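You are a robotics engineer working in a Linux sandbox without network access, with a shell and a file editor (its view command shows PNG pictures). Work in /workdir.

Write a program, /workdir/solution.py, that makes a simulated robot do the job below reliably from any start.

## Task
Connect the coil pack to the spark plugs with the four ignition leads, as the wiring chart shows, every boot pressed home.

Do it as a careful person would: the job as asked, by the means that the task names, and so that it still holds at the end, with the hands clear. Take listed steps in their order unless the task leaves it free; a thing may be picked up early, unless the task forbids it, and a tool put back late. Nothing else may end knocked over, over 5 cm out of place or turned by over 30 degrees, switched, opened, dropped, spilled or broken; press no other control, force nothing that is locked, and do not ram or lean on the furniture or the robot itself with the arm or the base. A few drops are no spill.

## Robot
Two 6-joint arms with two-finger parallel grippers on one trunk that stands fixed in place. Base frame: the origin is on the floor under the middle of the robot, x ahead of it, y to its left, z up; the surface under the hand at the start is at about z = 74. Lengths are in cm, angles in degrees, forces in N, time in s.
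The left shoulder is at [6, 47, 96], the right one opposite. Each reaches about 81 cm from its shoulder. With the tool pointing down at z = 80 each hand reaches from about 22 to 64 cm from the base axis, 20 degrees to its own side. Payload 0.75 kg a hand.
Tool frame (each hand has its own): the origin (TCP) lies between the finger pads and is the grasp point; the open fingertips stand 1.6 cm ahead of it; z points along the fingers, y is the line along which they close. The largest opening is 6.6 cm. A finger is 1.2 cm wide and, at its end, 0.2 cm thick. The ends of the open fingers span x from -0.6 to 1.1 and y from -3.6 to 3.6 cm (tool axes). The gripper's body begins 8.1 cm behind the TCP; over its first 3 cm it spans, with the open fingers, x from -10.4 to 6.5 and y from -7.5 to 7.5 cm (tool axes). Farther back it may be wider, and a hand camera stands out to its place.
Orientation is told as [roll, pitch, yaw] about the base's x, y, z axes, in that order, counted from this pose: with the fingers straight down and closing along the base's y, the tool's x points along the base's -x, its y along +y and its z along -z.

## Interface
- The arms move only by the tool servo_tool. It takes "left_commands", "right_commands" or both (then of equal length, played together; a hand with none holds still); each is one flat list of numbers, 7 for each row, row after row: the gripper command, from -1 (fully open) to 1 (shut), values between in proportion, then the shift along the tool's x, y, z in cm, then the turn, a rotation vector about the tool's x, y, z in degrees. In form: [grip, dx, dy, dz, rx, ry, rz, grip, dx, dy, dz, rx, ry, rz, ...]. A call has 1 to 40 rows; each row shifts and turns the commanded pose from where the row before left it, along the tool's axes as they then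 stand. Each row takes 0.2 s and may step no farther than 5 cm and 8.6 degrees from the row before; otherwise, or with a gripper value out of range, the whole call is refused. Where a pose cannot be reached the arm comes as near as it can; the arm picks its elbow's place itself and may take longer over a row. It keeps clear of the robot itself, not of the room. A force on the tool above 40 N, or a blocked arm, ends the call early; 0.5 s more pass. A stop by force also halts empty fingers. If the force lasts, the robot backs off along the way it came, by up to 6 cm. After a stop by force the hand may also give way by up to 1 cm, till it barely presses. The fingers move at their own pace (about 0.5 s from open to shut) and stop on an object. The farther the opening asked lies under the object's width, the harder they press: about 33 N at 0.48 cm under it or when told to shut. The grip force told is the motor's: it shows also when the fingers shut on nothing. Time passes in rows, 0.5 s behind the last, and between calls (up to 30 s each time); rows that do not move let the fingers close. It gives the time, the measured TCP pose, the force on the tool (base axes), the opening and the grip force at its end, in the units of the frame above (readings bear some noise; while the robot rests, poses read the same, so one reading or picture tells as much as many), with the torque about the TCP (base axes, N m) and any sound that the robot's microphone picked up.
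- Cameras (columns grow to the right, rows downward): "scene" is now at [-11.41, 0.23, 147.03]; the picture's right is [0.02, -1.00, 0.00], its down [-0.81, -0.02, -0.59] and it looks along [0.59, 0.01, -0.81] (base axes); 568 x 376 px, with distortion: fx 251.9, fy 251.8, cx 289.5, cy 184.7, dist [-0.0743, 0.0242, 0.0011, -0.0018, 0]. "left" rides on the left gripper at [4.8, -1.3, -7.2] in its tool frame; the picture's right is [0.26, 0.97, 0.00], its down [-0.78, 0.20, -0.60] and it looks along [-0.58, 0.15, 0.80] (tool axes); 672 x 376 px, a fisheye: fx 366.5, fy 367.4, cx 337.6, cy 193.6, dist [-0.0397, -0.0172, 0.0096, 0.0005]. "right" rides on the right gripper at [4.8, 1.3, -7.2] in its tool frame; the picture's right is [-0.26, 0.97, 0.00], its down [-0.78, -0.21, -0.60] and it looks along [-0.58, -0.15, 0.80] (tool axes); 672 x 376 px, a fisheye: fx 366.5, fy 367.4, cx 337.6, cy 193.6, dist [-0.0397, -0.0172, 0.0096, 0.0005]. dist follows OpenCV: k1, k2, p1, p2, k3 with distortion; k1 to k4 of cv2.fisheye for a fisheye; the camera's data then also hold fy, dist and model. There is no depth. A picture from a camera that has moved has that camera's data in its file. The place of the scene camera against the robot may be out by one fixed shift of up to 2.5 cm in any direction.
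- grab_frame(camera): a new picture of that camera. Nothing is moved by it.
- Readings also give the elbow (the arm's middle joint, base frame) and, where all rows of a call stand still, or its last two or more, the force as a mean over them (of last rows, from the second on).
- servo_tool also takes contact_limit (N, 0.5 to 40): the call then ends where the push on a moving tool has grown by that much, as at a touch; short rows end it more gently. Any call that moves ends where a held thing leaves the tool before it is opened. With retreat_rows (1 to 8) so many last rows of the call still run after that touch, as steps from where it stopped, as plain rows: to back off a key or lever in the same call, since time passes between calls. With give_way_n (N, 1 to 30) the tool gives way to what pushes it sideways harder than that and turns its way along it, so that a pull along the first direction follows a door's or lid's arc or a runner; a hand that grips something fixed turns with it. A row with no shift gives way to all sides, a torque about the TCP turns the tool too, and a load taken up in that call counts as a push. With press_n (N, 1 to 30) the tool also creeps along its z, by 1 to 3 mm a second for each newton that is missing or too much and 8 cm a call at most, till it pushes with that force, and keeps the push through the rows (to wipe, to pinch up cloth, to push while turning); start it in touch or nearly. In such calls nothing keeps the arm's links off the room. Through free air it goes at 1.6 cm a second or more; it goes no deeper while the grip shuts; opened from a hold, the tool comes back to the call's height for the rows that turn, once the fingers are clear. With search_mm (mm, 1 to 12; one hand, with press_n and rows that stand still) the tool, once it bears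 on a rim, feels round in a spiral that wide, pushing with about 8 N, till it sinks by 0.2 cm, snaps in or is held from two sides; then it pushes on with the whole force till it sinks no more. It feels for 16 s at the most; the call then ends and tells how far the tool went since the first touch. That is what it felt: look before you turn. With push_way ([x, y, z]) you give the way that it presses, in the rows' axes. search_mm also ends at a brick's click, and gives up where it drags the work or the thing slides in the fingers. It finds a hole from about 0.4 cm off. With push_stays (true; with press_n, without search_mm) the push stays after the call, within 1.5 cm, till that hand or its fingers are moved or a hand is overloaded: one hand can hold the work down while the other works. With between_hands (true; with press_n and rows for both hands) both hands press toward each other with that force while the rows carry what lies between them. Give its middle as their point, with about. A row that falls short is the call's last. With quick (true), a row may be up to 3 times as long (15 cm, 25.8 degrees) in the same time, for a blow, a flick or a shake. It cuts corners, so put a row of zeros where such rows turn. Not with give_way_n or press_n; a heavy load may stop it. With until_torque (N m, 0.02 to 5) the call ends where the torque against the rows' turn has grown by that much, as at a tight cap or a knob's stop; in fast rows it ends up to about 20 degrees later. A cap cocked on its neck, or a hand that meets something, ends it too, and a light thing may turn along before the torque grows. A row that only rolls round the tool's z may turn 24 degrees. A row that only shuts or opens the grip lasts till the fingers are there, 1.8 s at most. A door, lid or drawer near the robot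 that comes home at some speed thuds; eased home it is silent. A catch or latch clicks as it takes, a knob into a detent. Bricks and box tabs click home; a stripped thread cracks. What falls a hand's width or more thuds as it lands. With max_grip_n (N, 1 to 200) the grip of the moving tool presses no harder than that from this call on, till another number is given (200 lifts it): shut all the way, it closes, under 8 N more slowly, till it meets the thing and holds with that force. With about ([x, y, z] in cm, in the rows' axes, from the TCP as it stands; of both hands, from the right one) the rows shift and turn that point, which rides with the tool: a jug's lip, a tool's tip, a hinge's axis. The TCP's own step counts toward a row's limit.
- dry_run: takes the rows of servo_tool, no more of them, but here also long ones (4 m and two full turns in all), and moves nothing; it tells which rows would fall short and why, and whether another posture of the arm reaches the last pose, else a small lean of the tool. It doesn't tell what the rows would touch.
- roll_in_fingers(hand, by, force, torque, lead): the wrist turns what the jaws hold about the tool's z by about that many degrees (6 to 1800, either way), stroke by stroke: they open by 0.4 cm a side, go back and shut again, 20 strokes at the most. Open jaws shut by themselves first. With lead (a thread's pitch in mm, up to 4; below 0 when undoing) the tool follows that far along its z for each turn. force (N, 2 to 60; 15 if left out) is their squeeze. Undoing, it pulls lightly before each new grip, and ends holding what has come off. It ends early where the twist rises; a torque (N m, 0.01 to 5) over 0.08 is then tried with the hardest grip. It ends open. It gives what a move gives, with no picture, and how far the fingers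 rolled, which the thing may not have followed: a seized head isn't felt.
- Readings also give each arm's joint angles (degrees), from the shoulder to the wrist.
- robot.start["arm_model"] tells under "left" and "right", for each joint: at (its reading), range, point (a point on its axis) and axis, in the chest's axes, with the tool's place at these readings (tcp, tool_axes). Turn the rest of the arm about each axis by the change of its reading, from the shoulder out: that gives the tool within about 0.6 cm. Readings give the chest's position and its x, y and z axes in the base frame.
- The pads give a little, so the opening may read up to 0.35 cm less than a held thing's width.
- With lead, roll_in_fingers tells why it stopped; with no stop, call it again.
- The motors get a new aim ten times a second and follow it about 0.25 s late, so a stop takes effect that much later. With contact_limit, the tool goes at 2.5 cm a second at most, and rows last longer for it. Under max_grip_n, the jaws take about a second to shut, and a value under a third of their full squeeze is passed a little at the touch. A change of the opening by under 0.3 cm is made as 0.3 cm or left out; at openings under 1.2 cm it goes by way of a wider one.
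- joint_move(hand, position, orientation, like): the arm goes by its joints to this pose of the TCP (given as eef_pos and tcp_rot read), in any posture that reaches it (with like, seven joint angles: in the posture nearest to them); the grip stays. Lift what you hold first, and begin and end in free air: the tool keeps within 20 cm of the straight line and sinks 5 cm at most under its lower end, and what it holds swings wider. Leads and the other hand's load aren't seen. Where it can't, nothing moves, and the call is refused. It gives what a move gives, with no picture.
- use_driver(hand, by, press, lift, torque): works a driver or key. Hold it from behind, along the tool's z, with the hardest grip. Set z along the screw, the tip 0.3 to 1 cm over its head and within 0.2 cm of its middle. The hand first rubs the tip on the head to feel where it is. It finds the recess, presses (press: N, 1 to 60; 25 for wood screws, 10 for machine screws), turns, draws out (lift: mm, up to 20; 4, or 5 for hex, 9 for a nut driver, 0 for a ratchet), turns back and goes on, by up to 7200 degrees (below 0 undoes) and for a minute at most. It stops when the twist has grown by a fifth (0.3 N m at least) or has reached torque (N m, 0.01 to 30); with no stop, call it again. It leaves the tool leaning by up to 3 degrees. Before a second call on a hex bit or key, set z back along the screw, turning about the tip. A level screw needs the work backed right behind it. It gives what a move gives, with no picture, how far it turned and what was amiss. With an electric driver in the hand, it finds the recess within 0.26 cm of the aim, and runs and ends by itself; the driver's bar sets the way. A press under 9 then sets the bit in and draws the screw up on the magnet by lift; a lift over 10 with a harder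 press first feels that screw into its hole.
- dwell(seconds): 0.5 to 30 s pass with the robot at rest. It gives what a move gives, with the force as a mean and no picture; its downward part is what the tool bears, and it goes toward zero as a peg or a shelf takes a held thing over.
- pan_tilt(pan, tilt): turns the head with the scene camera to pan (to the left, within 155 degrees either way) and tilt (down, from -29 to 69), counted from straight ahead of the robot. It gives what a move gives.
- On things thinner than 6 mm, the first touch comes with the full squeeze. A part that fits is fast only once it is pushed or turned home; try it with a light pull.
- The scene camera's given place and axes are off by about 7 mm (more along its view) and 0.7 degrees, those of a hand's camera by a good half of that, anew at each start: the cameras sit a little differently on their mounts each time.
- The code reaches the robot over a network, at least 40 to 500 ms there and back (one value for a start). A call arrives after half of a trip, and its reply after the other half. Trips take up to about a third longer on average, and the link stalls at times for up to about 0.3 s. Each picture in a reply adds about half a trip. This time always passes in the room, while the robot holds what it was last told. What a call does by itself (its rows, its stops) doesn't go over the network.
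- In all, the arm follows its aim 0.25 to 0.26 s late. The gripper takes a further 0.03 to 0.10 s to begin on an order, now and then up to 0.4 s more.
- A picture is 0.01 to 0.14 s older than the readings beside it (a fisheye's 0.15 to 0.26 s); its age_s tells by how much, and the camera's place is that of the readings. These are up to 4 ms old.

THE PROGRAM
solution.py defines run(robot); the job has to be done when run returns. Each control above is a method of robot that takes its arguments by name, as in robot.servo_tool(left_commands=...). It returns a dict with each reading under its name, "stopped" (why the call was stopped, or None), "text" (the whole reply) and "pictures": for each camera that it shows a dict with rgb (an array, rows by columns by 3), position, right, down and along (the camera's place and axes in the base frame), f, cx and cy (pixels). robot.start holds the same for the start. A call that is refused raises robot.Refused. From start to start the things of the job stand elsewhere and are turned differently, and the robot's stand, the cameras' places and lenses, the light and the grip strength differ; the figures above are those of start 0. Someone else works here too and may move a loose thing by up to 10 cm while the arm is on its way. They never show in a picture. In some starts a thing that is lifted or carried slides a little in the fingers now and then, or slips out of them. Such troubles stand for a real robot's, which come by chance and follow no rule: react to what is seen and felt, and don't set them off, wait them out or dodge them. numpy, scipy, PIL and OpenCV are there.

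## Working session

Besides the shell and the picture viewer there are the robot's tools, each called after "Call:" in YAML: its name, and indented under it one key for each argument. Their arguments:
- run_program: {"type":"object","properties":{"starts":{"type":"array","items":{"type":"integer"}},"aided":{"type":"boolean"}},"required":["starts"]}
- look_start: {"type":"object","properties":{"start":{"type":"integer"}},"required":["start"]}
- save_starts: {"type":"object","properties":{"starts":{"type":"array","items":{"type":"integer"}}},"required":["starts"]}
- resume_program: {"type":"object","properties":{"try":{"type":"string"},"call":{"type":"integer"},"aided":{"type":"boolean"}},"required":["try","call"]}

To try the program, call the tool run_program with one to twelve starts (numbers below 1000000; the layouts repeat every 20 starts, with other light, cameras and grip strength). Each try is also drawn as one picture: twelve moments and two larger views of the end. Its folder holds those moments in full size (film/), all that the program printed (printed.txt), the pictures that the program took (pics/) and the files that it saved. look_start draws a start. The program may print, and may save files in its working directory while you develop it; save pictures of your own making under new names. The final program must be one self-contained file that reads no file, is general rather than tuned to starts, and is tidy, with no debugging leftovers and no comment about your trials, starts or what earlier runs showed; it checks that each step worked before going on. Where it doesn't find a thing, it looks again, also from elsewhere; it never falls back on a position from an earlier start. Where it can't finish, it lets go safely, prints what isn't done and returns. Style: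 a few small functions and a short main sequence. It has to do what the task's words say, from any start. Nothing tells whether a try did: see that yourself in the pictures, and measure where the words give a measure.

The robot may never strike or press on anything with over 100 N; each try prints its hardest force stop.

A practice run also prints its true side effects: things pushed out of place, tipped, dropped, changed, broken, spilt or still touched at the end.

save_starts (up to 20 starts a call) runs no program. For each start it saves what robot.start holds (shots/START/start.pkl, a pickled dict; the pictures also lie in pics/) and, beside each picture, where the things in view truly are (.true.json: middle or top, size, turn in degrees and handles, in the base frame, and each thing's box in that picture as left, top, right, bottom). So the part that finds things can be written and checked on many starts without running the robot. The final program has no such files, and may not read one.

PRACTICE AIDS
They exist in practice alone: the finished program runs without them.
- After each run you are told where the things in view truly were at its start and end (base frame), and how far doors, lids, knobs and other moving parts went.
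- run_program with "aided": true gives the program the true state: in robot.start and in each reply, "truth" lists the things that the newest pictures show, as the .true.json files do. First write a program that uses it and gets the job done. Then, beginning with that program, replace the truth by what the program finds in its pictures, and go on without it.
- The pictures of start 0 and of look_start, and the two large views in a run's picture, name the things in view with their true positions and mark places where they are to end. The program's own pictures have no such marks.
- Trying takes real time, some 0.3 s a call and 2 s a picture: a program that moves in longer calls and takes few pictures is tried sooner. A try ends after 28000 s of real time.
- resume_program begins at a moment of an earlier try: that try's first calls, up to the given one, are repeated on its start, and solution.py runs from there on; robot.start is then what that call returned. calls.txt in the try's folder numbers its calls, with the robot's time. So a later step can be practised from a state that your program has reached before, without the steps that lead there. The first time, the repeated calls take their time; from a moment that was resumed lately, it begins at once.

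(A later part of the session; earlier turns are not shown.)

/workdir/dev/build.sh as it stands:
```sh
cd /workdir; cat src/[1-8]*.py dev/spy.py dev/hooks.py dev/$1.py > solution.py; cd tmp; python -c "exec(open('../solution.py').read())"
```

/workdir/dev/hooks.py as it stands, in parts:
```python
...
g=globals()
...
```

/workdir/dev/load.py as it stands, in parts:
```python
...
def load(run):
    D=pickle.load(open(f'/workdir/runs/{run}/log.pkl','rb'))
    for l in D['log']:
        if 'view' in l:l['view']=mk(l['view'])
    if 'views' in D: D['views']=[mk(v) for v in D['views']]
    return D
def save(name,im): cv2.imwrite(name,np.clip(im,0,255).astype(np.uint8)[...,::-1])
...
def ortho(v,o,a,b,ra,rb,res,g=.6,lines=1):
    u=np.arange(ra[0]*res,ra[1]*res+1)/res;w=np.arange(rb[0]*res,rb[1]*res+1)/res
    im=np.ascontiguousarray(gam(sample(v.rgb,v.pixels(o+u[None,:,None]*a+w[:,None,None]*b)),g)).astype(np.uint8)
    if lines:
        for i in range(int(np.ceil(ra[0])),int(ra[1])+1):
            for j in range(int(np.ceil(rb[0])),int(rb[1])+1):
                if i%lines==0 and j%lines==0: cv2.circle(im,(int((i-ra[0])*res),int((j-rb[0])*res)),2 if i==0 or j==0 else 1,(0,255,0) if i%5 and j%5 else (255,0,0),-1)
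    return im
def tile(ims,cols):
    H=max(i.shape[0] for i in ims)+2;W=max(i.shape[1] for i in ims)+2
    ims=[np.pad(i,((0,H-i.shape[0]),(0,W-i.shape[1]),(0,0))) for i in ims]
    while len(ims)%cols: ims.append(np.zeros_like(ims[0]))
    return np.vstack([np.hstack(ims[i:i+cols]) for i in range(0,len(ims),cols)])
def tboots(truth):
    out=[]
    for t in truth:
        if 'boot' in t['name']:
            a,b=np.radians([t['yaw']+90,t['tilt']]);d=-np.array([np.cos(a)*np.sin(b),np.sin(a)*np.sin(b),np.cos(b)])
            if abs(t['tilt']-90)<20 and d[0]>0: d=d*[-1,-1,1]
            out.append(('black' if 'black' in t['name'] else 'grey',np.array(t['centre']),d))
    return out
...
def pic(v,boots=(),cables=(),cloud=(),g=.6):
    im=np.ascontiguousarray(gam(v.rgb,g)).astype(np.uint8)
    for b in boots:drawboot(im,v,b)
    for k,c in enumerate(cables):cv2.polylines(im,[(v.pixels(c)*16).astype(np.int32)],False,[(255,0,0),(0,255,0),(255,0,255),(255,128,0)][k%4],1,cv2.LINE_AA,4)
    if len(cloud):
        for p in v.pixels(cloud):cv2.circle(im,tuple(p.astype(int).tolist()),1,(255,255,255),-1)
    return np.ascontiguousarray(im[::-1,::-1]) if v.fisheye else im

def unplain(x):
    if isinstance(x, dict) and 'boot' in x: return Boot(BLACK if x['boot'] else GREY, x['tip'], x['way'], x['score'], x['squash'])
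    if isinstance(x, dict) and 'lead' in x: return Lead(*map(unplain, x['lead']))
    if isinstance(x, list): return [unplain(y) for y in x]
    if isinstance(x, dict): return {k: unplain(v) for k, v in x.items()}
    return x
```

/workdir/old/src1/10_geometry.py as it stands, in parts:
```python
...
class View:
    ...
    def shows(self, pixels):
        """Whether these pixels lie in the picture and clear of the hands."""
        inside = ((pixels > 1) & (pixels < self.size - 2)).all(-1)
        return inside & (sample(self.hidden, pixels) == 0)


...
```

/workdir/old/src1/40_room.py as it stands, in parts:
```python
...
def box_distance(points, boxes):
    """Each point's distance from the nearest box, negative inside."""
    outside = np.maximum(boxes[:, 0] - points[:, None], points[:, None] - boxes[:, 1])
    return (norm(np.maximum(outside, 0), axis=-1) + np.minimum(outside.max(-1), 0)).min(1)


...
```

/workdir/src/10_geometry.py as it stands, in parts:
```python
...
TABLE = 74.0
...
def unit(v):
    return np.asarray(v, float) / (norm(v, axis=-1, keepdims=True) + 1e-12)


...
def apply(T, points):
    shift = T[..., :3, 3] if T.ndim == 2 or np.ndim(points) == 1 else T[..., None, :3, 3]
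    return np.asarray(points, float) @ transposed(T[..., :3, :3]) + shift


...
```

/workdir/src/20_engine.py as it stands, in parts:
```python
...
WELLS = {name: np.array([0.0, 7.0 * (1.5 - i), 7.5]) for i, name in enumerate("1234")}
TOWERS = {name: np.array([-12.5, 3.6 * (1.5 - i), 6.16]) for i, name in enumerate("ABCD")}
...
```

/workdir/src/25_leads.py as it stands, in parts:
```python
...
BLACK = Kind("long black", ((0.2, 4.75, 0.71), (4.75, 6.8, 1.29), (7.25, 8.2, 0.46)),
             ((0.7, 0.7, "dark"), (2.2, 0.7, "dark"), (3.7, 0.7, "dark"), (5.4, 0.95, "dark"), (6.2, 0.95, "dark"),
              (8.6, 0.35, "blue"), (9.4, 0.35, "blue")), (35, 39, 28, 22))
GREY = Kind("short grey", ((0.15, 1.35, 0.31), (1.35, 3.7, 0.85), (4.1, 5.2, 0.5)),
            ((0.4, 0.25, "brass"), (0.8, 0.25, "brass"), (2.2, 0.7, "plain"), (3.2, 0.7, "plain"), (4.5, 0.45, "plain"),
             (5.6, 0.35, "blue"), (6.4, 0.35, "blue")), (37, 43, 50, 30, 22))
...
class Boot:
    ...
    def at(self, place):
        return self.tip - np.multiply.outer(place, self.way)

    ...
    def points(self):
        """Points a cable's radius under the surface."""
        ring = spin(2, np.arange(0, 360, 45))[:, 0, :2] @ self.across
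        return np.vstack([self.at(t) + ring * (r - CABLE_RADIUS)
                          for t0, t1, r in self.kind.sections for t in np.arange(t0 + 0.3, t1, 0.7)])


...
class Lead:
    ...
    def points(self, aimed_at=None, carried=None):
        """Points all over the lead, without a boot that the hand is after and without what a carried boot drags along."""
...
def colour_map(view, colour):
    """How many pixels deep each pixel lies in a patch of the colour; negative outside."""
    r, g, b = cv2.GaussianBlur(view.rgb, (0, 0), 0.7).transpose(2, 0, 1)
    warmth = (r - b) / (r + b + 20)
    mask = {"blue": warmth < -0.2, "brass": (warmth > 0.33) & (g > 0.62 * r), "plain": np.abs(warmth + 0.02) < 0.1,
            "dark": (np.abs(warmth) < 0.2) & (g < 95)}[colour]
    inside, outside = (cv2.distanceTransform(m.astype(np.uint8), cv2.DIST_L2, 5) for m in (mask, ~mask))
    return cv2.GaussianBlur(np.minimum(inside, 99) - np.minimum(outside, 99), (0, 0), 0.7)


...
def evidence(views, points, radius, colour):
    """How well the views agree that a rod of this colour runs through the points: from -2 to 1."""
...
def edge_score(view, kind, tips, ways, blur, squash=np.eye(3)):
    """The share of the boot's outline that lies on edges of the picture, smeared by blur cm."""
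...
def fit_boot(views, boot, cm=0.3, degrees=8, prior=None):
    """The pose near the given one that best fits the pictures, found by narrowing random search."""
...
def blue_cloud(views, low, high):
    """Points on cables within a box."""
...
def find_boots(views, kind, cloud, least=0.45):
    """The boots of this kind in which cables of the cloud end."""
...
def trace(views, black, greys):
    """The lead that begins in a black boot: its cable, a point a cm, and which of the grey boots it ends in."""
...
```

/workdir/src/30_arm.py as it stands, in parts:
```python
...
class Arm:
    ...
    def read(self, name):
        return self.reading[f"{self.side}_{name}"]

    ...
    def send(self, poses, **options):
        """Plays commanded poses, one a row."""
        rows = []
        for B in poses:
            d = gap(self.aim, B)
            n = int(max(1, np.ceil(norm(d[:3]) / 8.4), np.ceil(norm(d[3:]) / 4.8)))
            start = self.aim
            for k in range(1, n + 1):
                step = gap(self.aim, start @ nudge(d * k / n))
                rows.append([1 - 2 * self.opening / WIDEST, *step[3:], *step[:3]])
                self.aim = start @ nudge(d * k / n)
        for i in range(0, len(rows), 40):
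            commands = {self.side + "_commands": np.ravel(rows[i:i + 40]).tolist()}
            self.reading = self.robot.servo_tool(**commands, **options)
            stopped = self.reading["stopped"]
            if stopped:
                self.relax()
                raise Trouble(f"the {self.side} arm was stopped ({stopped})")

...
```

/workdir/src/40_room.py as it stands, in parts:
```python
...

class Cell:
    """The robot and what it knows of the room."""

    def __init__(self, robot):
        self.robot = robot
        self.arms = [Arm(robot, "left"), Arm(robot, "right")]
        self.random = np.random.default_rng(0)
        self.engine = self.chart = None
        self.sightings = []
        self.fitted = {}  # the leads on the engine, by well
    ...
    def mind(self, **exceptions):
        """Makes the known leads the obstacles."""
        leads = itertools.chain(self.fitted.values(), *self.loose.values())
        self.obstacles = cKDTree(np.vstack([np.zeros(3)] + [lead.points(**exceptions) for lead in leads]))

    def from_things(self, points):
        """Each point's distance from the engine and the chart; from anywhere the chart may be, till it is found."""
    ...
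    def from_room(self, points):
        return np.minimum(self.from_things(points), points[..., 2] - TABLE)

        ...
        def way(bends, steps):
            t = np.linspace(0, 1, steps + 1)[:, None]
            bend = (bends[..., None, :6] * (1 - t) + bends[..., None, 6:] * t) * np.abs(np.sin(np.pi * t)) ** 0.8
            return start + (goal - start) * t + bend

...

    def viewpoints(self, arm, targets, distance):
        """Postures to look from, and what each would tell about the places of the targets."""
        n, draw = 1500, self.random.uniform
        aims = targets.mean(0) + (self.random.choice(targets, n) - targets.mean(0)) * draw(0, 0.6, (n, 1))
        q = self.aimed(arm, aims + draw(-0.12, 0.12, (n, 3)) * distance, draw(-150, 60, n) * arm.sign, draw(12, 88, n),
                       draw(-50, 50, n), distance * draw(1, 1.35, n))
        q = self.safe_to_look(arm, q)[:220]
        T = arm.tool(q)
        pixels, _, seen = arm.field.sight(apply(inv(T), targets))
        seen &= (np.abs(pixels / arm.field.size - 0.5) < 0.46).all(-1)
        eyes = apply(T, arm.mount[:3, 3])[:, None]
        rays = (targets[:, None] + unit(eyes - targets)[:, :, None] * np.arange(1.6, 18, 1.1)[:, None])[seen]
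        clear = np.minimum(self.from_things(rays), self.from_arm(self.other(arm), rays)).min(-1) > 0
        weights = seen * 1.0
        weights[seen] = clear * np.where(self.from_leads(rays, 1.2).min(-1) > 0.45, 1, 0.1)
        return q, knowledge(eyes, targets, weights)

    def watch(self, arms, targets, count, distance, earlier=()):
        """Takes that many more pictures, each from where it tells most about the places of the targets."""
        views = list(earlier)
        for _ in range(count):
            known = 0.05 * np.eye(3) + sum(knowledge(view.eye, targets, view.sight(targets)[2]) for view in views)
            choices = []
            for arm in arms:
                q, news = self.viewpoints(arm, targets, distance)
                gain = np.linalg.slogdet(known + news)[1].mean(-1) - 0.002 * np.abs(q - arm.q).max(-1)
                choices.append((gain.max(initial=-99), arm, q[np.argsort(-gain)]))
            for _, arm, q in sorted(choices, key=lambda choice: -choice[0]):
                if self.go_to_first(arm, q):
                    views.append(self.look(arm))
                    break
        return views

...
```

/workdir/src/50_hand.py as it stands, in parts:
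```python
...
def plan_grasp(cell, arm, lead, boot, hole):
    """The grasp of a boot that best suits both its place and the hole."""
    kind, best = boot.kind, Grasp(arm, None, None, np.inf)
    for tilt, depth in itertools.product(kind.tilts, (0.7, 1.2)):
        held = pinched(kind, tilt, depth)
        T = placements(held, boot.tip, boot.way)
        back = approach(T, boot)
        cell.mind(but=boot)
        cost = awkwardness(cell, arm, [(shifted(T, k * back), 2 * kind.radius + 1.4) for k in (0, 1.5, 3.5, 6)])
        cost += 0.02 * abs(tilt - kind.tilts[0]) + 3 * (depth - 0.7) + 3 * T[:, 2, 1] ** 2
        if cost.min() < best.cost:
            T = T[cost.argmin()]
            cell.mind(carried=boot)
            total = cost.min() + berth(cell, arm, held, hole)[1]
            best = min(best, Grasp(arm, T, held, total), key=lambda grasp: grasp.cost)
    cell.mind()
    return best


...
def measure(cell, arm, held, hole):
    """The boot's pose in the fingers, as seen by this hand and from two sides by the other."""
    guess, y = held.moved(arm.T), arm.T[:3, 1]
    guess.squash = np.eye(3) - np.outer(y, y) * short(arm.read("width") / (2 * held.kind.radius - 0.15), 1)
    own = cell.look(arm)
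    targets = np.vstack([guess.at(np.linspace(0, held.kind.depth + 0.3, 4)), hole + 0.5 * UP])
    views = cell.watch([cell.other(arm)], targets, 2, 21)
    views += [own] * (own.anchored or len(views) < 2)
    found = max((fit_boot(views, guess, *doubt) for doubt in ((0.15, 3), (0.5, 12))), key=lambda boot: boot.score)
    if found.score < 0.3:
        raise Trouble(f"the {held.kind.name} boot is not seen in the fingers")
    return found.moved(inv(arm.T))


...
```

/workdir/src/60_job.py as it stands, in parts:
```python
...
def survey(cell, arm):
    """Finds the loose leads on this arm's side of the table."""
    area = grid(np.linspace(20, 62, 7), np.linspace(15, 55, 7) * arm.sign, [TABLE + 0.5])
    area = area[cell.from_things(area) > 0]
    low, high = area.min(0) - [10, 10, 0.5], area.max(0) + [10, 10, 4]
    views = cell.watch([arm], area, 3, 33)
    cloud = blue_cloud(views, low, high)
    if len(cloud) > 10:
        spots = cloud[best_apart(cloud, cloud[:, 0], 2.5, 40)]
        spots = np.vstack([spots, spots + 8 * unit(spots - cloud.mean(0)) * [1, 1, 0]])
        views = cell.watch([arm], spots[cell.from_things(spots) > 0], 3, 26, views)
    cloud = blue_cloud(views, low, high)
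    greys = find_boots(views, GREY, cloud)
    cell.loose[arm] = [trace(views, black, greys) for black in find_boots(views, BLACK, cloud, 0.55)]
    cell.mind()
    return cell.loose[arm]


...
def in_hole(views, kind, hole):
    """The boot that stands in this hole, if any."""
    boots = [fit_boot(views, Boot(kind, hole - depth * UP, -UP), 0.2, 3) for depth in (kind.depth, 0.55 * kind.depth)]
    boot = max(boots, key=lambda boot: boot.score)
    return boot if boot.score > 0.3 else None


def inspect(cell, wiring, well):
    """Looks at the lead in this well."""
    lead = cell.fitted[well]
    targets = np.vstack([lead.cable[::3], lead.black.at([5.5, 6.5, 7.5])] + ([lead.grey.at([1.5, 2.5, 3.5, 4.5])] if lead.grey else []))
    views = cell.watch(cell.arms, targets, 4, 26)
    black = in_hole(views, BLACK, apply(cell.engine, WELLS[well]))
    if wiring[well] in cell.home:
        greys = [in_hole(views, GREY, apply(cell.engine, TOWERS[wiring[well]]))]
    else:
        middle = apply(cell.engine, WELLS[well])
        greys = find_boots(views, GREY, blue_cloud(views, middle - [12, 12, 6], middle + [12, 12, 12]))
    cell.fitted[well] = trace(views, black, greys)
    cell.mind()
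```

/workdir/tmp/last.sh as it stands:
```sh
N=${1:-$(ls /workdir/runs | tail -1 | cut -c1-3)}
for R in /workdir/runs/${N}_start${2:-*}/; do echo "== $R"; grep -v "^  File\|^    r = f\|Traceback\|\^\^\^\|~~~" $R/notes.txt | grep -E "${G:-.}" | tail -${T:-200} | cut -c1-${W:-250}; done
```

View /workdir/tmp/a.png

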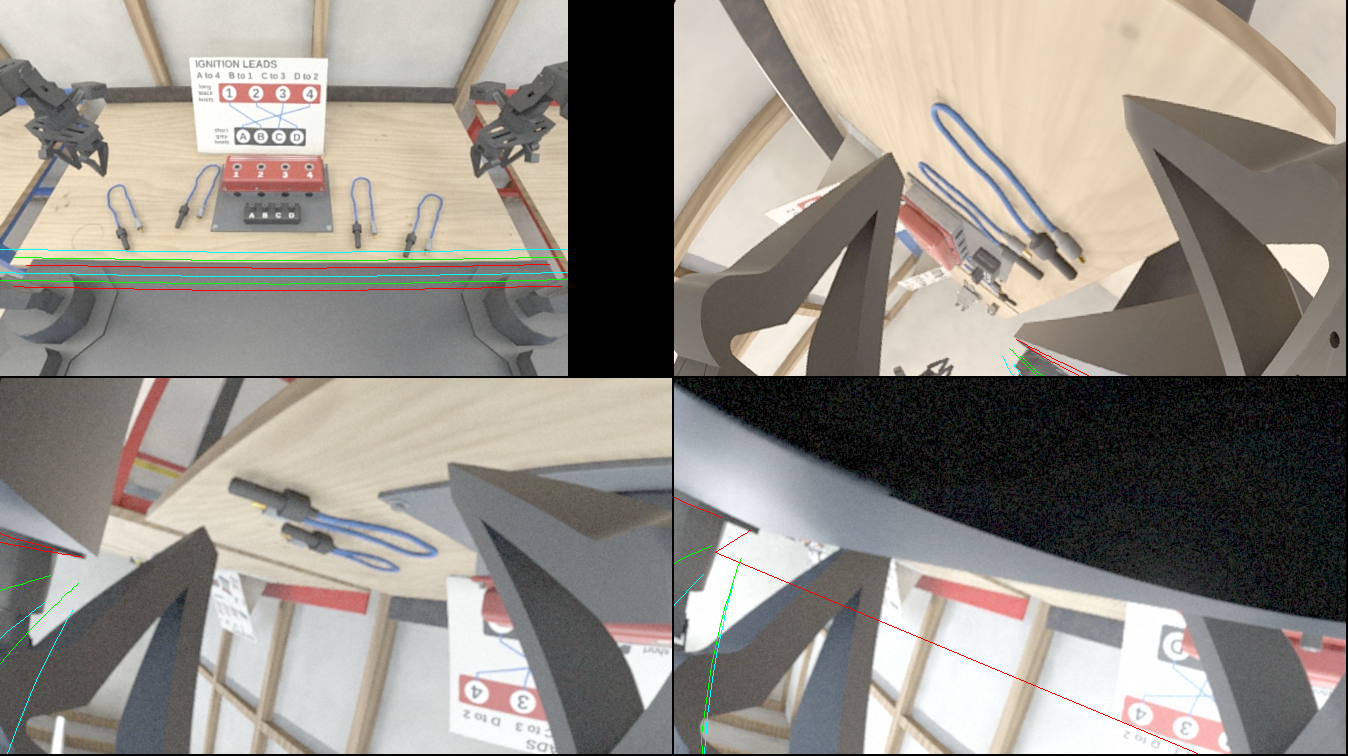

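```bash
cd /workdir; python - <<'E'
def sub(f,a,b,n=1):
    s=open(f).read();assert a in s,(f,a);open(f,'w').write(s.replace(a,b) if n==0 else s.replace(a,b,n))
open('dev/ed.py','w').write('''def sub(f,a,b,n=1):
    f='/workdir/'+f;s=open(f).read();assert a in s,(f,a);open(f,'w').write(s.replace(a,b) if n==0 else s.replace(a,b,n))
def redef(f,start,new,end=None):
    """replace from the text `start` up to the next top-level (or same-indent) definition"""
    import re
    f='/workdir/'+f;s=open(f).read();i=s.index(start);ind=len(start)-len(start.lstrip(' '))
    if end: j=s.index(end,i+1)
    else:
        m=re.compile(r'\\n\\n+(?= {0,%d}\\S)'%ind).search(s,i);j=m.start()+1 if m else len(s)
    open(f,'w').write(s[:i]+new+s[j:])
''')
sub('src/30_arm.py','''            stopped = self.reading["stopped"]
''','''            stopped = self.reading["stopped"] or "out of reach" in self.reading["text"] and "out of reach"
''')
sub('src/40_room.py','''class Cell:
''','''ROBOT_BOXES = np.array([[[-40, -65, 0], [17, 65, 82]], [[-2, 39, 0], [14, 55, 100]], [[-2, -55, 0], [14, -39, 100]]])


class Cell:
''')
sub('src/40_room.py','''        return np.minimum(self.from_things(points), points[..., 2] - TABLE)''','''        return np.minimum.reduce([self.from_things(points), box_distance(points, ROBOT_BOXES), points[..., 2] - TABLE])''')
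sub('src/40_room.py','def viewpoints(self, arm, targets, distance):','def viewpoints(self, arm, targets, distance, lowest):')
sub('src/40_room.py','draw(-150, 60, n) * arm.sign, draw(12, 88, n),\n                       draw(-50, 50, n)','draw(-150, 60, n) * arm.sign,\n                       draw(lowest, 88, n), draw(-50, 50, n)')
sub('src/40_room.py','def watch(self, arms, targets, count, distance, earlier=()):','def watch(self, arms, targets, count, distance, lowest, earlier=()):')
sub('src/40_room.py','self.viewpoints(arm, targets, distance)','self.viewpoints(arm, targets, distance, lowest)')
sub('src/50_hand.py','cell.mind(but=boot)','cell.mind(aimed_at=boot)')
sub('src/50_hand.py','targets, 2, 21)','targets, 2, 21, 12)')
sub('src/60_job.py','area, 3, 33)','area, 3, 33, 45)')
sub('src/60_job.py','3, 26, views)','3, 26, 35, views)')
sub('src/60_job.py','targets, 4, 26)','targets, 4, 26, 20)')
E
sh dev/build.sh exp12
```

```text
(no output)
```

Call:
run_program:
  starts: [8,1,2]
  aided: true

```text
start 8: the program ran to its end; ended at 299 s after 132 calls; force stops 0; side effects: none; picture: runs/021_start8/film.png
truly, at the start (base frame, cm): blue ignition lead middle [39.5, 50.8, 74.6]; long black boot middle [27.2, 45.0, 75.3], turned -55.0 degrees; short grey boot middle [31.5, 42.2, 74.8], turned -55.0 degrees; blue ignition lead middle [47.3, 26.5, 74.6]; long black boot middle [34.5, 30.8, 75.3], turned -98.0 degrees; short grey boot middle [35.5, 25.7, 74.8], turned -99.0 degrees; blue ignition lead middle [41.9, -21.4, 74.6]; long black boot middle [28.7, -18.1, 75.3], turned -94.0 degrees; short grey boot middle [30.3, -23.0, 74.8], turned -94.0 degrees; blue ignition lead middle [36.3, -40.0, 74.6]; long black boot middle [25.7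, -31.5, 75.3], turned -119.0 degrees; short grey boot middle [25.1, -36.6, 74.8], turned -119.0 degrees; wiring chart middle [69.7, 9.9, 87.3], turned -91.0 degrees
truly, at the end (base frame, cm): blue ignition lead middle [39.5, 50.8, 74.6]; long black boot middle [27.2, 45.0, 75.3], turned -55.0 degrees; short grey boot middle [31.5, 42.2, 74.8], turned -55.0 degrees; blue ignition lead middle [47.3, 26.5, 74.6]; long black boot middle [34.5, 30.8, 75.3], turned -98.0 degrees; short grey boot middle [35.5, 25.7, 74.8], turned -99.0 degrees; blue ignition lead middle [49.1, 0.7, 94.2]; long black boot middle [48.0, 1.5, 80.2], turned -65.0 degrees; short grey boot middle [50.5, -1.4, 83.5], turned -64.0 degrees; blue ignition lead middle [36.3, -40.0, 74.6]; long black boot middle [25.7, -31.5, 75.3], turned -119.0 degrees; short grey boot middle [25.1, -36.6, 74.8], turned -119.0 degrees

start 1: the program ran to its end; ended at 264 s after 127 calls; force stops 0; side effects: none; picture: runs/021_start1/film.png
truly, at the start (base frame, cm): blue ignition lead middle [58.3, 25.9, 74.6]; long black boot middle [45.0, 28.3, 75.3], turned -90.0 degrees; short grey boot middle [46.9, 23.5, 74.8], turned -90.0 degrees; blue ignition lead middle [44.1, 14.8, 74.6]; long black boot middle [31.7, 18.7, 75.3], turned -107.0 degrees; short grey boot middle [32.1, 13.5, 74.8], turned -107.0 degrees; blue ignition lead middle [43.9, -30.1, 74.6]; long black boot middle [30.3, -29.4, 75.3], turned -83.0 degrees; short grey boot middle [32.8, -33.9, 74.8], turned -83.0 degrees; blue ignition lead middle [53.0, -42.6, 74.6]; long black boot middle [40.1, -38.3, 75.3], turned -99.0 degrees; short grey boot middle [41.3, -43.3, 74.8], turned -99.0 degrees
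truly, at the end (base frame, cm): blue ignition lead middle [58.3, 25.9, 74.6]; long black boot middle [45.0, 28.3, 75.3], turned -90.0 degrees; short grey boot middle [46.9, 23.5, 74.8], turned -90.0 degrees; blue ignition lead middle [44.1, 14.8, 74.6]; long black boot middle [31.7, 18.7, 75.3], turned -107.0 degrees; short grey boot middle [32.1, 13.5, 74.8], turned -107.0 degrees; blue ignition lead middle [43.9, -30.1, 74.6]; long black boot middle [30.3, -29.4, 75.3], turned -83.0 degrees; short grey boot middle [32.8, -33.9, 74.8], turned -83.0 degrees; blue ignition lead middle [53.7, -9.7, 94.2]; long black boot middle [53.0, -8.5, 80.2], turned -76.0 degrees; short grey boot middle [55.0, -11.3, 83.5], turned -73.0 degrees

start 2: the program ran to its end; ended at 268 s after 133 calls; force stops 0; side effects: none; picture: runs/021_start2/film.png
truly, at the start (base frame, cm): blue ignition lead middle [52.0, 30.6, 74.6]; long black boot middle [38.6, 28.5, 75.3], turned -71.0 degrees; short grey boot middle [41.9, 24.6, 74.8], turned -71.0 degrees; blue ignition lead middle [46.2, 11.1, 74.5]; long black boot middle [34.6, 17.4, 75.3], turned -114.0 degrees; short grey boot middle [34.3, 12.2, 74.8], turned -115.0 degrees; blue ignition lead middle [46.2, -32.1, 74.6]; long black boot middle [32.8, -34.1, 75.3], turned -71.0 degrees; short grey boot middle [36.2, -37.9, 74.8], turned -72.0 degrees; blue ignition lead middle [51.5, -46.2, 74.6]; long black boot middle [38.0, -46.6, 75.3], turned -78.0 degrees; short grey boot middle [40.8, -50.9, 74.8], turned -79.0 degrees; wiring chart middle [70.5, -7.5, 87.3], turned -81.0 degrees
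truly, at the end (base frame, cm): blue ignition lead middle [52.0, 30.6, 74.6]; long black boot middle [38.6, 28.5, 75.3], turned -71.0 degrees; short grey boot middle [41.9, 24.6, 74.8], turned -71.0 degrees; blue ignition lead middle [46.2, 11.1, 74.5]; long black boot middle [34.6, 17.4, 75.3], turned -114.0 degrees; short grey boot middle [34.3, 12.2, 74.8], turned -115.0 degrees; blue ignition lead middle [46.1, -31.6, 74.6]; long black boot middle [32.8, -34.2, 75.3], turned -69.0 degrees; short grey boot middle [36.4, -38.0, 74.9], turned -69.0 degrees; blue ignition lead middle [48.9, -14.4, 94.2]; long black boot middle [48.0, -13.5, 80.2], turned -70.0 degrees; short grey boot middle [50.3, -16.3, 83.5], turned -69.0 degrees
```

```bash
cd /workdir; sh tmp/last.sh
```

```text
== /workdir/runs/021_start1/
#58 t108 c9 wiring {'1': 'B', '2': 'D', '3': 'C', '4': 'A'} 2 engine [52.93 -5.11] chart [ 66.41 -13.95] -10.0
#77 t147 c18 survey 8 [black [ 36.54 -37.97  75.13] [-0.99  0.15 -0.  ] s1.00 ->  grey [ 39.12 -43.26  74.67] [-0.99  0.15 -0.  ] s0.66 n37 top75]False [black [ 26.74 -29.99  75.09] [-0.99 -0.13  0.  ] s0.82 ->  grey [ 30.63 -34.33  74.58] [-0.99 -0.
#77 t147 c18  plan right 0.4 head 171 pitch 62 q[ 8. 43. 90.  8. 74. 13.] [0.88 0.   0.47] 0.7
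#77 t147 c19  plan right 0.9 head -173 pitch 62 q[ 27.  37. 105.  10.  66.  14.] [0.88 0.   0.47] 0.7
#80 t161 c19  again 9 [-0.12  0.08 -0.16] [-0. -0.  0.] 1.02
#84 t166 c19  took [-0.07 -0.05 -0.16] w 1.63 33.2
#86 t176 c19  carried head 110 pitch 28 q[   9.   46.   65.   59.   90. -112.] [-0.16 -0.37  2.1 ] w 1.63
#88 t190 c19  carried head 15 pitch 29 q[ 49.  33.  96. -98.  30. 117.] [-0.43 -0.1   0.9 ] w 1.63
#96 t202 c21  measured 12 [0, 1, 1] [ 0.09  0.11 -0.17] [-0.01  0.06  0.01] 0.71 at [-0.65 -0.05  0.91] [-0.02  0.04 -1.  ] true [-0.54 -0.03  1.  ] [-0.03 -0.01 -1.  ]
#104 t210 c21  entered True [ 0.08  0.07 -1.19] [ 0.  0. -1.] [-6.0, -6.6, 7.4] true [-0.1   0.16 -1.2 ] [-0.05 -0.01 -1.  ]
#110 t228 c21    call servo_tool {'press_n': 30, 'give_way_n': 1} {'heard': 'snap'} 
#110 t228 c21  pressed True [ 0.61  0.2  -4.84] [ 0.12  0.06 -0.99] [2.7, -1.2, 37.4] true [ 0.02  0.09 -4.8 ] [-0.02 -0.   -1.  ]
#125 t253 c23  in_hole [ 0.08  0.14 -4.74] [ 0.02  0.02 -1.  ] 0.52
#125 t253 c25 inspected 16 [black [53.   -8.47 76.76] [ 0.02  0.02 -1.  ] s0.52 -> None n37 top102]
    fit_grey(cell,well,wiring[well]);inspect(cell,wiring,well);mark(cell)
    grasp = min((plan_grasp(cell, arm, lead, lead.grey, hole) for arm in cell.arms), key=lambda grasp: grasp.cost)
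    grasp = min((plan_grasp(cell, arm, lead, lead.grey, hole) for arm in cell.arms), key=lambda grasp: grasp.cost)
    kind, best = boot.kind, Grasp(arm, None, None, np.inf)
AttributeError: 'NoneType' object has no attribute 'kind'
== /workdir/runs/021_start2/
#58 t106 c8 wiring {'1': 'B', '2': 'D', '3': 'C', '4': 'A'} 2 engine [48.09 -9.58] chart [61.1  -8.21] 9.0
#77 t145 c20 survey 8 [black [ 29.83 -35.02  75.13] [-0.94 -0.33 -0.01] s1.01 ->  grey [ 34.64 -38.33  74.8 ] [-0.95 -0.32 -0.  ] s0.75 n37 top75]False [black [ 35.08 -47.05  75.23] [-0.98 -0.22 -0.01] s0.98 ->  grey [ 39.33 -51.    74.77] [-0.98 -0.
#77 t145 c20  plan right 1.7 head -179 pitch 61 q[ 20.  37. 102.  10.  69.  -8.] [0.88 0.   0.47] 1.2
#77 t145 c20  plan right 0.0 head -167 pitch 55 q[ 5. 45. 89. -4. 80. -6.] [0.82 0.   0.57] 0.7
#80 t165 c21  again 9 [-0.14 -0.01 -0.13] [-0.    0.01  0.03] 1.02
#84 t169 c21  took [-0.04 -0.08 -0.04] w 1.66 30.0
#86 t179 c21  carried head 125 pitch 35 q[   8.   41.   70.   47.   99. -122.] [-0.25 -0.59  2.39] w 1.66
#88 t193 c21  carried head 15 pitch 36 q[ 49.  22. 109. -90.  27. 112.] [-0.45 -0.2   1.36] w 1.64
#96 t208 c22  measured 12 [0, 1, 0] [ 0.25 -0.09 -0.21] [ 0.01  0.03 -0.01] 0.69 at [-0.74 -0.38  1.28] [-0.04  0.01 -1.  ] true [-0.79 -0.77  1.4 ] [-0.05 -0.02 -1.  ]
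#112 t223 c23  entered True [-0.08 -0.14 -1.9 ] [ 0.01 -0.   -1.  ] [0.3, -1.7, 12.2] true [-0.23 -0.46 -1.9 ] [-0.03 -0.01 -1.  ]
#116 t234 c23    call servo_tool {'press_n': 28, 'give_way_n': 1} {'heard': 'snap'} 
#116 t234 c23  pressed True [ 0.35 -0.02 -4.83] [ 0.07  0.04 -1.  ] [3.7, 0.1, 28.6] true [-0.17 -0.44 -4.8 ] [-0.02 -0.01 -1.  ]
#131 t256 c25  in_hole [ 0.15  0.15 -4.77] [ 0.03  0.01 -1.  ] 0.48
#131 t256 c28 inspected 16 [black [ 48.27 -12.93  76.73] [ 0.03  0.01 -1.  ] s0.48 -> None n37 top102]
    fit_grey(cell,well,wiring[well]);inspect(cell,wiring,well);mark(cell)
    grasp = min((plan_grasp(cell, arm, lead, lead.grey, hole) for arm in cell.arms), key=lambda grasp: grasp.cost)
    grasp = min((plan_grasp(cell, arm, lead, lead.grey, hole) for arm in cell.arms), key=lambda grasp: grasp.cost)
    kind, best = boot.kind, Grasp(arm, None, None, np.inf)
AttributeError: 'NoneType' object has no attribute 'kind'
== /workdir/runs/021_start8/
#58 t128 c9 wiring {'1': 'B', '2': 'D', '3': 'C', '4': 'A'} 2 engine [48.09  5.19] chart [60.2  10.56] -2.0
#76 t169 c17 survey 8 [black [ 22.92 -29.98  75.28] [-0.88  0.47  0.01] s0.95 ->  grey [ 23.57 -35.79  74.81] [-0.89  0.46  0.02] s0.53 n37 top75]False [black [ 25.33 -17.97  75.23] [-1.    0.06  0.  ] s0.82 ->  grey [ 28.41 -23.1   74.86] [-1.    0.
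#76 t169 c18  plan right 0.1 head 152 pitch 55 q[ 14.  31. 122.  27.  58.  21.] [0.82 0.   0.57] 0.7
#76 t169 c18  plan right 0.1 head 177 pitch 55 q[37. 45. 89. 23. 75. 28.] [0.82 0.   0.57] 0.7
#79 t185 c18  again 9 [ 0.02  0.04 -0.07] [ 0.   -0.    0.02] 1.02
#83 t191 c18  took [ 0.1   0.04 -0.06] w 1.6 33.1
#85 t203 c18  carried head 121 pitch 36 q[  23.   46.   59.   54.   87. -106.] [-0.38 -0.19  2.46] w 1.6
#87 t216 c19  carried head 25 pitch 36 q[ 57.  38.  80. -66.  28.  84.] [-0.23 -0.17  1.99] w 1.6
#95 t228 c20  measured 12 [0, 1, 1] [0.06 0.03 0.05] [-0.01  0.01  0.01] 0.76 at [-0.23 -0.14  1.89] [-0.    0.01 -1.  ] true [-0.38 -0.41  1.8 ] [-0.02 -0.01 -1.  ]
#110 t247 c20  entered True [ 0.05  0.04 -2.21] [ 0.    0.01 -1.  ] [-2.1, -1.4, 6.0] true [-0.18 -0.21 -2.1 ] [-0.02 -0.01 -1.  ]
#115 t263 c20    call servo_tool {'press_n': 30, 'give_way_n': 1} {'heard': 'snap'} 
#115 t263 c20  pressed True [ 0.47  0.37 -4.94] [ 0.07  0.07 -1.  ] [-4.6, -7.5, 36.4] true [-0.12 -0.19 -4.8 ] [-0. -0. -1.]
#130 t285 c22  in_hole [ 0.18 -0.11 -4.75] [ 0.04 -0.01 -1.  ] 0.47
#130 t285 c25 inspected 16 [black [48.31  1.57 76.75] [ 0.04 -0.01 -1.  ] s0.47 -> None n37 top102]
    fit_grey(cell,well,wiring[well]);inspect(cell,wiring,well);mark(cell)
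    grasp = min((plan_grasp(cell, arm, lead, lead.grey, hole) for arm in cell.arms), key=lambda grasp: grasp.cost)
    grasp = min((plan_grasp(cell, arm, lead, lead.grey, hole) for arm in cell.arms), key=lambda grasp: grasp.cost)
    kind, best = boot.kind, Grasp(arm, None, None, np.inf)
AttributeError: 'NoneType' object has no attribute 'kind'
```

```bash
cd /workdir; cat > tmp/v.py <<'E'
# v.py run tag [k] : show the views of the k-th log entry with this tag, cropped
exec(open('/workdir/dev/load.py').read())
run,tag=sys.argv[1:3];k=int(sys.argv[3]) if len(sys.argv)>3 else -1;nv=int(sys.argv[4]) if len(sys.argv)>4 else 4
D=load(run);L=[l for l in D['log'] if l['tag']==tag][k];V=D['views'][L['upto']-nv:L['upto']]
leads=unplain(L.get('leads',[]));boots=[b for b in unplain(L.get('boots',[]))+[x for l in leads for x in (l.black,l.grey)] if b]
for v in V:print(v.side,v.eye,v.anchored)
save('/workdir/tmp/a.png',tile([pic(v,boots,[l.cable for l in leads]) for v in V],2))
E
OMP_NUM_THREADS=1 python tmp/v.py 021_start8 inspect
```

```text
right [ 27.23  -7.   105.22] False
left [ 51.9   17.09 110.2 ] True
left [ 48.68  16.96 113.27] True
right [ 23.62  -3.66 102.41] False
```

View /workdir/tmp/a.png

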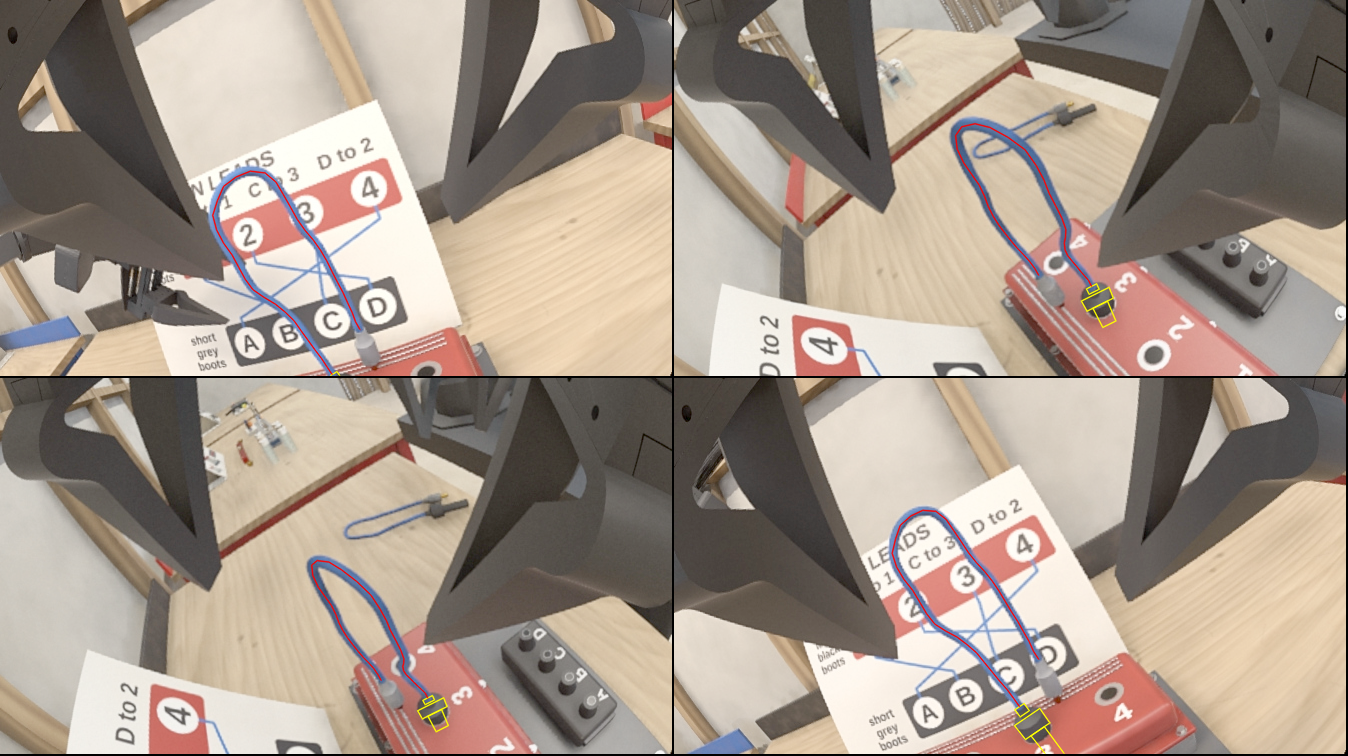

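```bash
cd /workdir; cat > tmp/c4.py <<'E'
exec(open('/workdir/dev/load.py').read())
ims=[]
for run in ('021_start8','021_start1','021_start2'):
    D=load(run);L=[l for l in D['log'] if l['tag']=='inspect'][-1];V=D['views'][L['upto']-4:L['upto']]
    lead=unplain(L['leads'])[0]
    w=unit(lead.cable[-1]-lead.cable[-3]);g=fit_boot(V,Boot(GREY,lead.cable[-1]+GREY.length*w,w),0.5,10)
    print(lead.cable[-1],w,g.tip,g.way,g.score,[(k,c+2*d,d) for k,c,d in tboots(V[0].truth) if k=='grey' and c[2]>78], 'off',D['engine'][:3,3])
    print([evidence(V,g.at(t)[None],r,c).round(2)[0] for t,r,c in GREY.colours],[edge_score(v,GREY,g.tip[None],g.way[None],.06)[0].round(2) for v in V])
    m=apply(D['engine'],WELLS['3'])
    print([(b.tip,b.score) for b in find_boots(V,GREY,blue_cloud(V,m-[12,12,6],m+[12,12,12]),0)])
    for v in V:
        s=unit(np.cross(g.way,g.middle-v.eye));u=unit(np.cross(s,g.middle-v.eye));u*=np.sign(-u[2])
        im=ortho(v,g.middle,s,u,(-3,3),(-4,4),35,g=.8,lines=0);ims.append(im)
save('tmp/a.png',tile(ims,6))
E
OMP_NUM_THREADS=1 python tmp/c4.py
```

```text
[50.62 -1.49 86.64] [ 0.05  0.04 -1.  ] [50.64 -1.07 81.55] [ 0.01  0.08 -1.  ] 0.3489460574388745 [('grey', array([50.34, -1.48, 81.51]), array([-0.08, -0.04, -1.  ]))] off [48.09  5.19 74.  ]
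[np.float64(-1.78), np.float64(-1.78), np.float64(0.88), np.float64(0.88), np.float64(0.4), np.float64(0.67), np.float64(0.63)] [np.float64(0.28), np.float64(0.42), np.float64(0.37), np.float64(0.34)]
[(array([50.63, -1.08, 81.55]), np.float64(0.34992015042062646)), (array([48.37,  2.09, 79.73]), np.float64(0.2716037303026869)), (array([64.44,  6.09, 79.88]), np.float64(0.21303984077447752))]
[ 54.72 -11.85  86.58] [ 0.1   0.15 -0.98] [ 55.03 -11.22  81.59] [ 0.08  0.12 -0.99] 0.22025958085176864 [('grey', array([ 54.67, -11.4 ,  81.53]), array([-0.17, -0.05, -0.98]))] off [52.93 -5.11 74.  ]
[np.float64(-1.78), np.float64(-1.78), np.float64(0.53), np.float64(0.49), np.float64(0.18), np.float64(0.7), np.float64(0.66)] [np.float64(0.25), np.float64(0.36), np.float64(0.22), np.float64(0.28)]
[(array([52.64, -9.19, 79.87]), np.float64(0.323524825433563)), (array([67.65, -7.19, 90.46]), np.float64(0.17489909522859864))]
[ 50.24 -16.22  86.83] [ 0.03  0.07 -1.  ] [ 51.14 -15.02  80.26] [ 0.13  0.18 -0.97] 0.31349552954103643 [('grey', array([ 50.07, -16.39,  81.51]), array([-0.11, -0.04, -0.99]))] off [48.09 -9.58 74.  ]
[np.float64(0.0), np.float64(0.0), np.float64(0.59), np.float64(0.73), np.float64(0.76), np.float64(-0.29), np.float64(0.48)] [np.float64(-0.0), np.float64(0.21), np.float64(0.27), np.float64(0.26)]
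[(array([ 47.81, -13.41,  79.78]), np.float64(0.320974953592714)), (array([ 51.7 , -10.12,  80.15]), np.float64(0.2765989995260552)), (array([ 51.4 , -15.81,  79.99]), np.float64(0.2591808908005145))]
```

View /workdir/tmp/a.png

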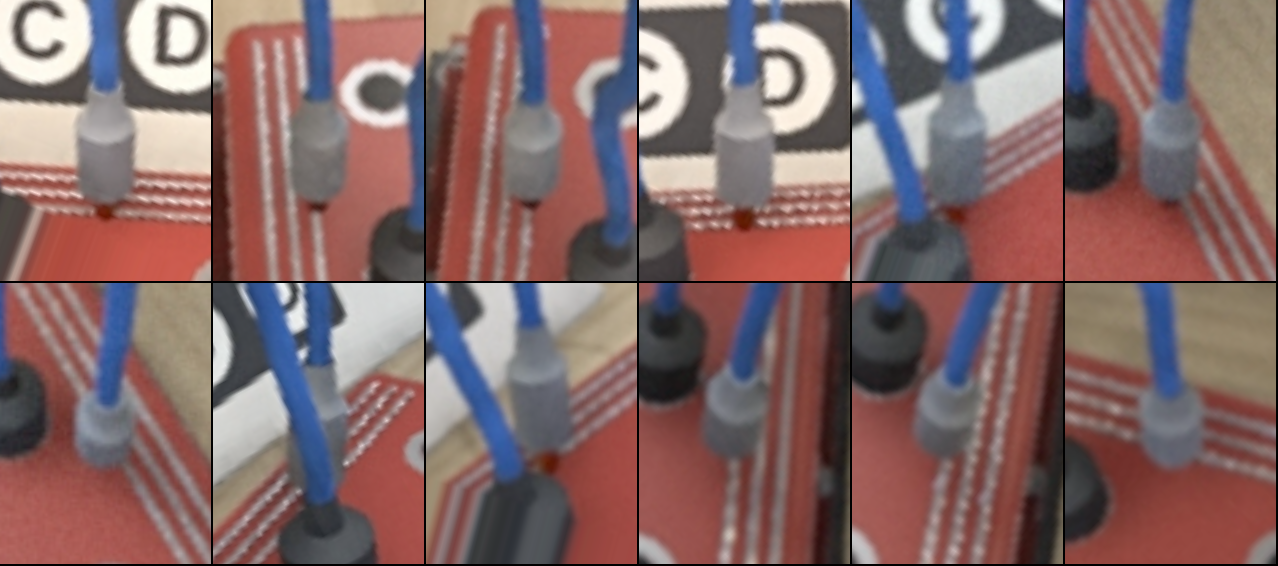

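```bash
cd /workdir; python - <<'E'
exec(open('dev/ed.py').read())
sub('src/25_leads.py','''    mask = {"blue": warmth < -0.2, "brass": (warmth > 0.33) & (g > 0.62 * r), "plain": np.abs(warmth + 0.02) < 0.1,
''','''    mask = {"blue": warmth < -0.2, "brass": warmth > 0.33, "plain": (np.abs(warmth + 0.04) < 0.12) & (g > 55),
''')
redef('src/60_job.py','def inspect','''def loose_end(views, lead):
    """The grey boot in which the lead's cable ends, if it shows."""
    way = unit(lead.cable[-1] - lead.cable[-3])
    guesses = [Boot(GREY, lead.cable[-1] + (GREY.length + on) * way, way) for on in (-1, 0, 1)]
    grey = max((fit_boot(views, guess, 0.4, 8) for guess in guesses), key=lambda boot: boot.score)
    return grey if grey.score > 0.3 else None


def inspect(cell, wiring, well):
    """Looks at the lead in this well."""
    lead = cell.fitted[well]
    targets = np.vstack([lead.cable[::3], lead.black.at([5.5, 6.5, 7.5])] + ([lead.grey.at([1.5, 2.5, 3.5, 4.5])] if lead.grey else []))
    views = cell.watch(cell.arms, targets, 4, 26, 20)
    black = in_hole(views, BLACK, apply(cell.engine, WELLS[well]))
    grey = in_hole(views, GREY, apply(cell.engine, TOWERS[wiring[well]]))
    lead = cell.fitted[well] = trace(views, black, [grey] if grey else [])
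    cell.mind()
    if lead.grey is None:
        end = lead.cable[-1] + np.outer(np.arange(-1, 5), unit(lead.cable[-1] - lead.cable[-3]))
        lead.grey = loose_end(views + cell.watch(cell.arms, end[cell.from_room(end) > 0], 2, 19, 15), lead)
        cell.mind()
''')
E
OMP_NUM_THREADS=1 python tmp/c4.py; sh dev/build.sh exp12
```

```text
[50.62 -1.49 86.64] [ 0.05  0.04 -1.  ] [50.62 -1.06 81.51] [ 0.01  0.08 -1.  ] 0.4635688216838708 [('grey', array([50.34, -1.48, 81.51]), array([-0.08, -0.04, -1.  ]))] off [48.09  5.19 74.  ]
[np.float64(-0.3), np.float64(-1.24), np.float64(0.88), np.float64(0.89), np.float64(0.54), np.float64(0.67), np.float64(0.63)] [np.float64(0.27), np.float64(0.41), np.float64(0.35), np.float64(0.35)]
[(array([50.63, -1.06, 81.5 ]), np.float64(0.46389386166442925)), (array([64.54,  6.8 , 79.65]), np.float64(0.20618339333989275)), (array([50.1 ,  1.88, 84.1 ]), np.float64(0.1791241658182644))]
[ 54.72 -11.85  86.58] [ 0.1   0.15 -0.98] [ 54.63 -12.25  81.24] [-0.01 -0.09 -1.  ] 0.3327035472016877 [('grey', array([ 54.67, -11.4 ,  81.53]), array([-0.17, -0.05, -0.98]))] off [52.93 -5.11 74.  ]
[np.float64(0.82), np.float64(0.4), np.float64(0.35), np.float64(0.71), np.float64(0.61), np.float64(0.58), np.float64(0.35)] [np.float64(-0.06), np.float64(0.21), np.float64(0.14), np.float64(0.18)]
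[(array([ 54.64, -12.24,  81.25]), np.float64(0.333219143823159)), (array([69.79, -9.66, 91.43]), np.float64(0.23889868356148694)), (array([52.58, -9.14, 80.02]), np.float64(0.1907937364025095)), (array([ 53.63, -17.32,  85.23]), np.float64(0.18320756654625134)), (array([52.79, -5.84, 83.21]), np.float64(0.16454732067734942))]
[ 50.24 -16.22  86.83] [ 0.03  0.07 -1.  ] [ 51.89 -16.33  80.84] [ 0.28 -0.03 -0.96] 0.3176925347214714 [('grey', array([ 50.07, -16.39,  81.51]), array([-0.11, -0.04, -0.99]))] off [48.09 -9.58 74.  ]
[np.float64(-0.24), np.float64(-0.71), np.float64(0.25), np.float64(0.47), np.float64(0.75), np.float64(0.09), np.float64(0.57)] [np.float64(0.18), np.float64(0.39), np.float64(0.33), np.float64(0.1)]
[(array([ 51.39, -16.2 ,  80.86]), np.float64(0.3182512485338652)), (array([ 49.59, -14.99,  87.89]), np.float64(0.282937053220495)), (array([ 51.58, -10.29,  80.17]), np.float64(0.26198012500461565)), (array([52.7 , -4.54, 81.37]), np.float64(0.25834986744695954)), (array([49.5 , -8.42, 88.13]), np.float64(0.24516966576118426)), (array([ 48.71, -11.04,  83.82]), np.float64(0.22448589760865428))]
```

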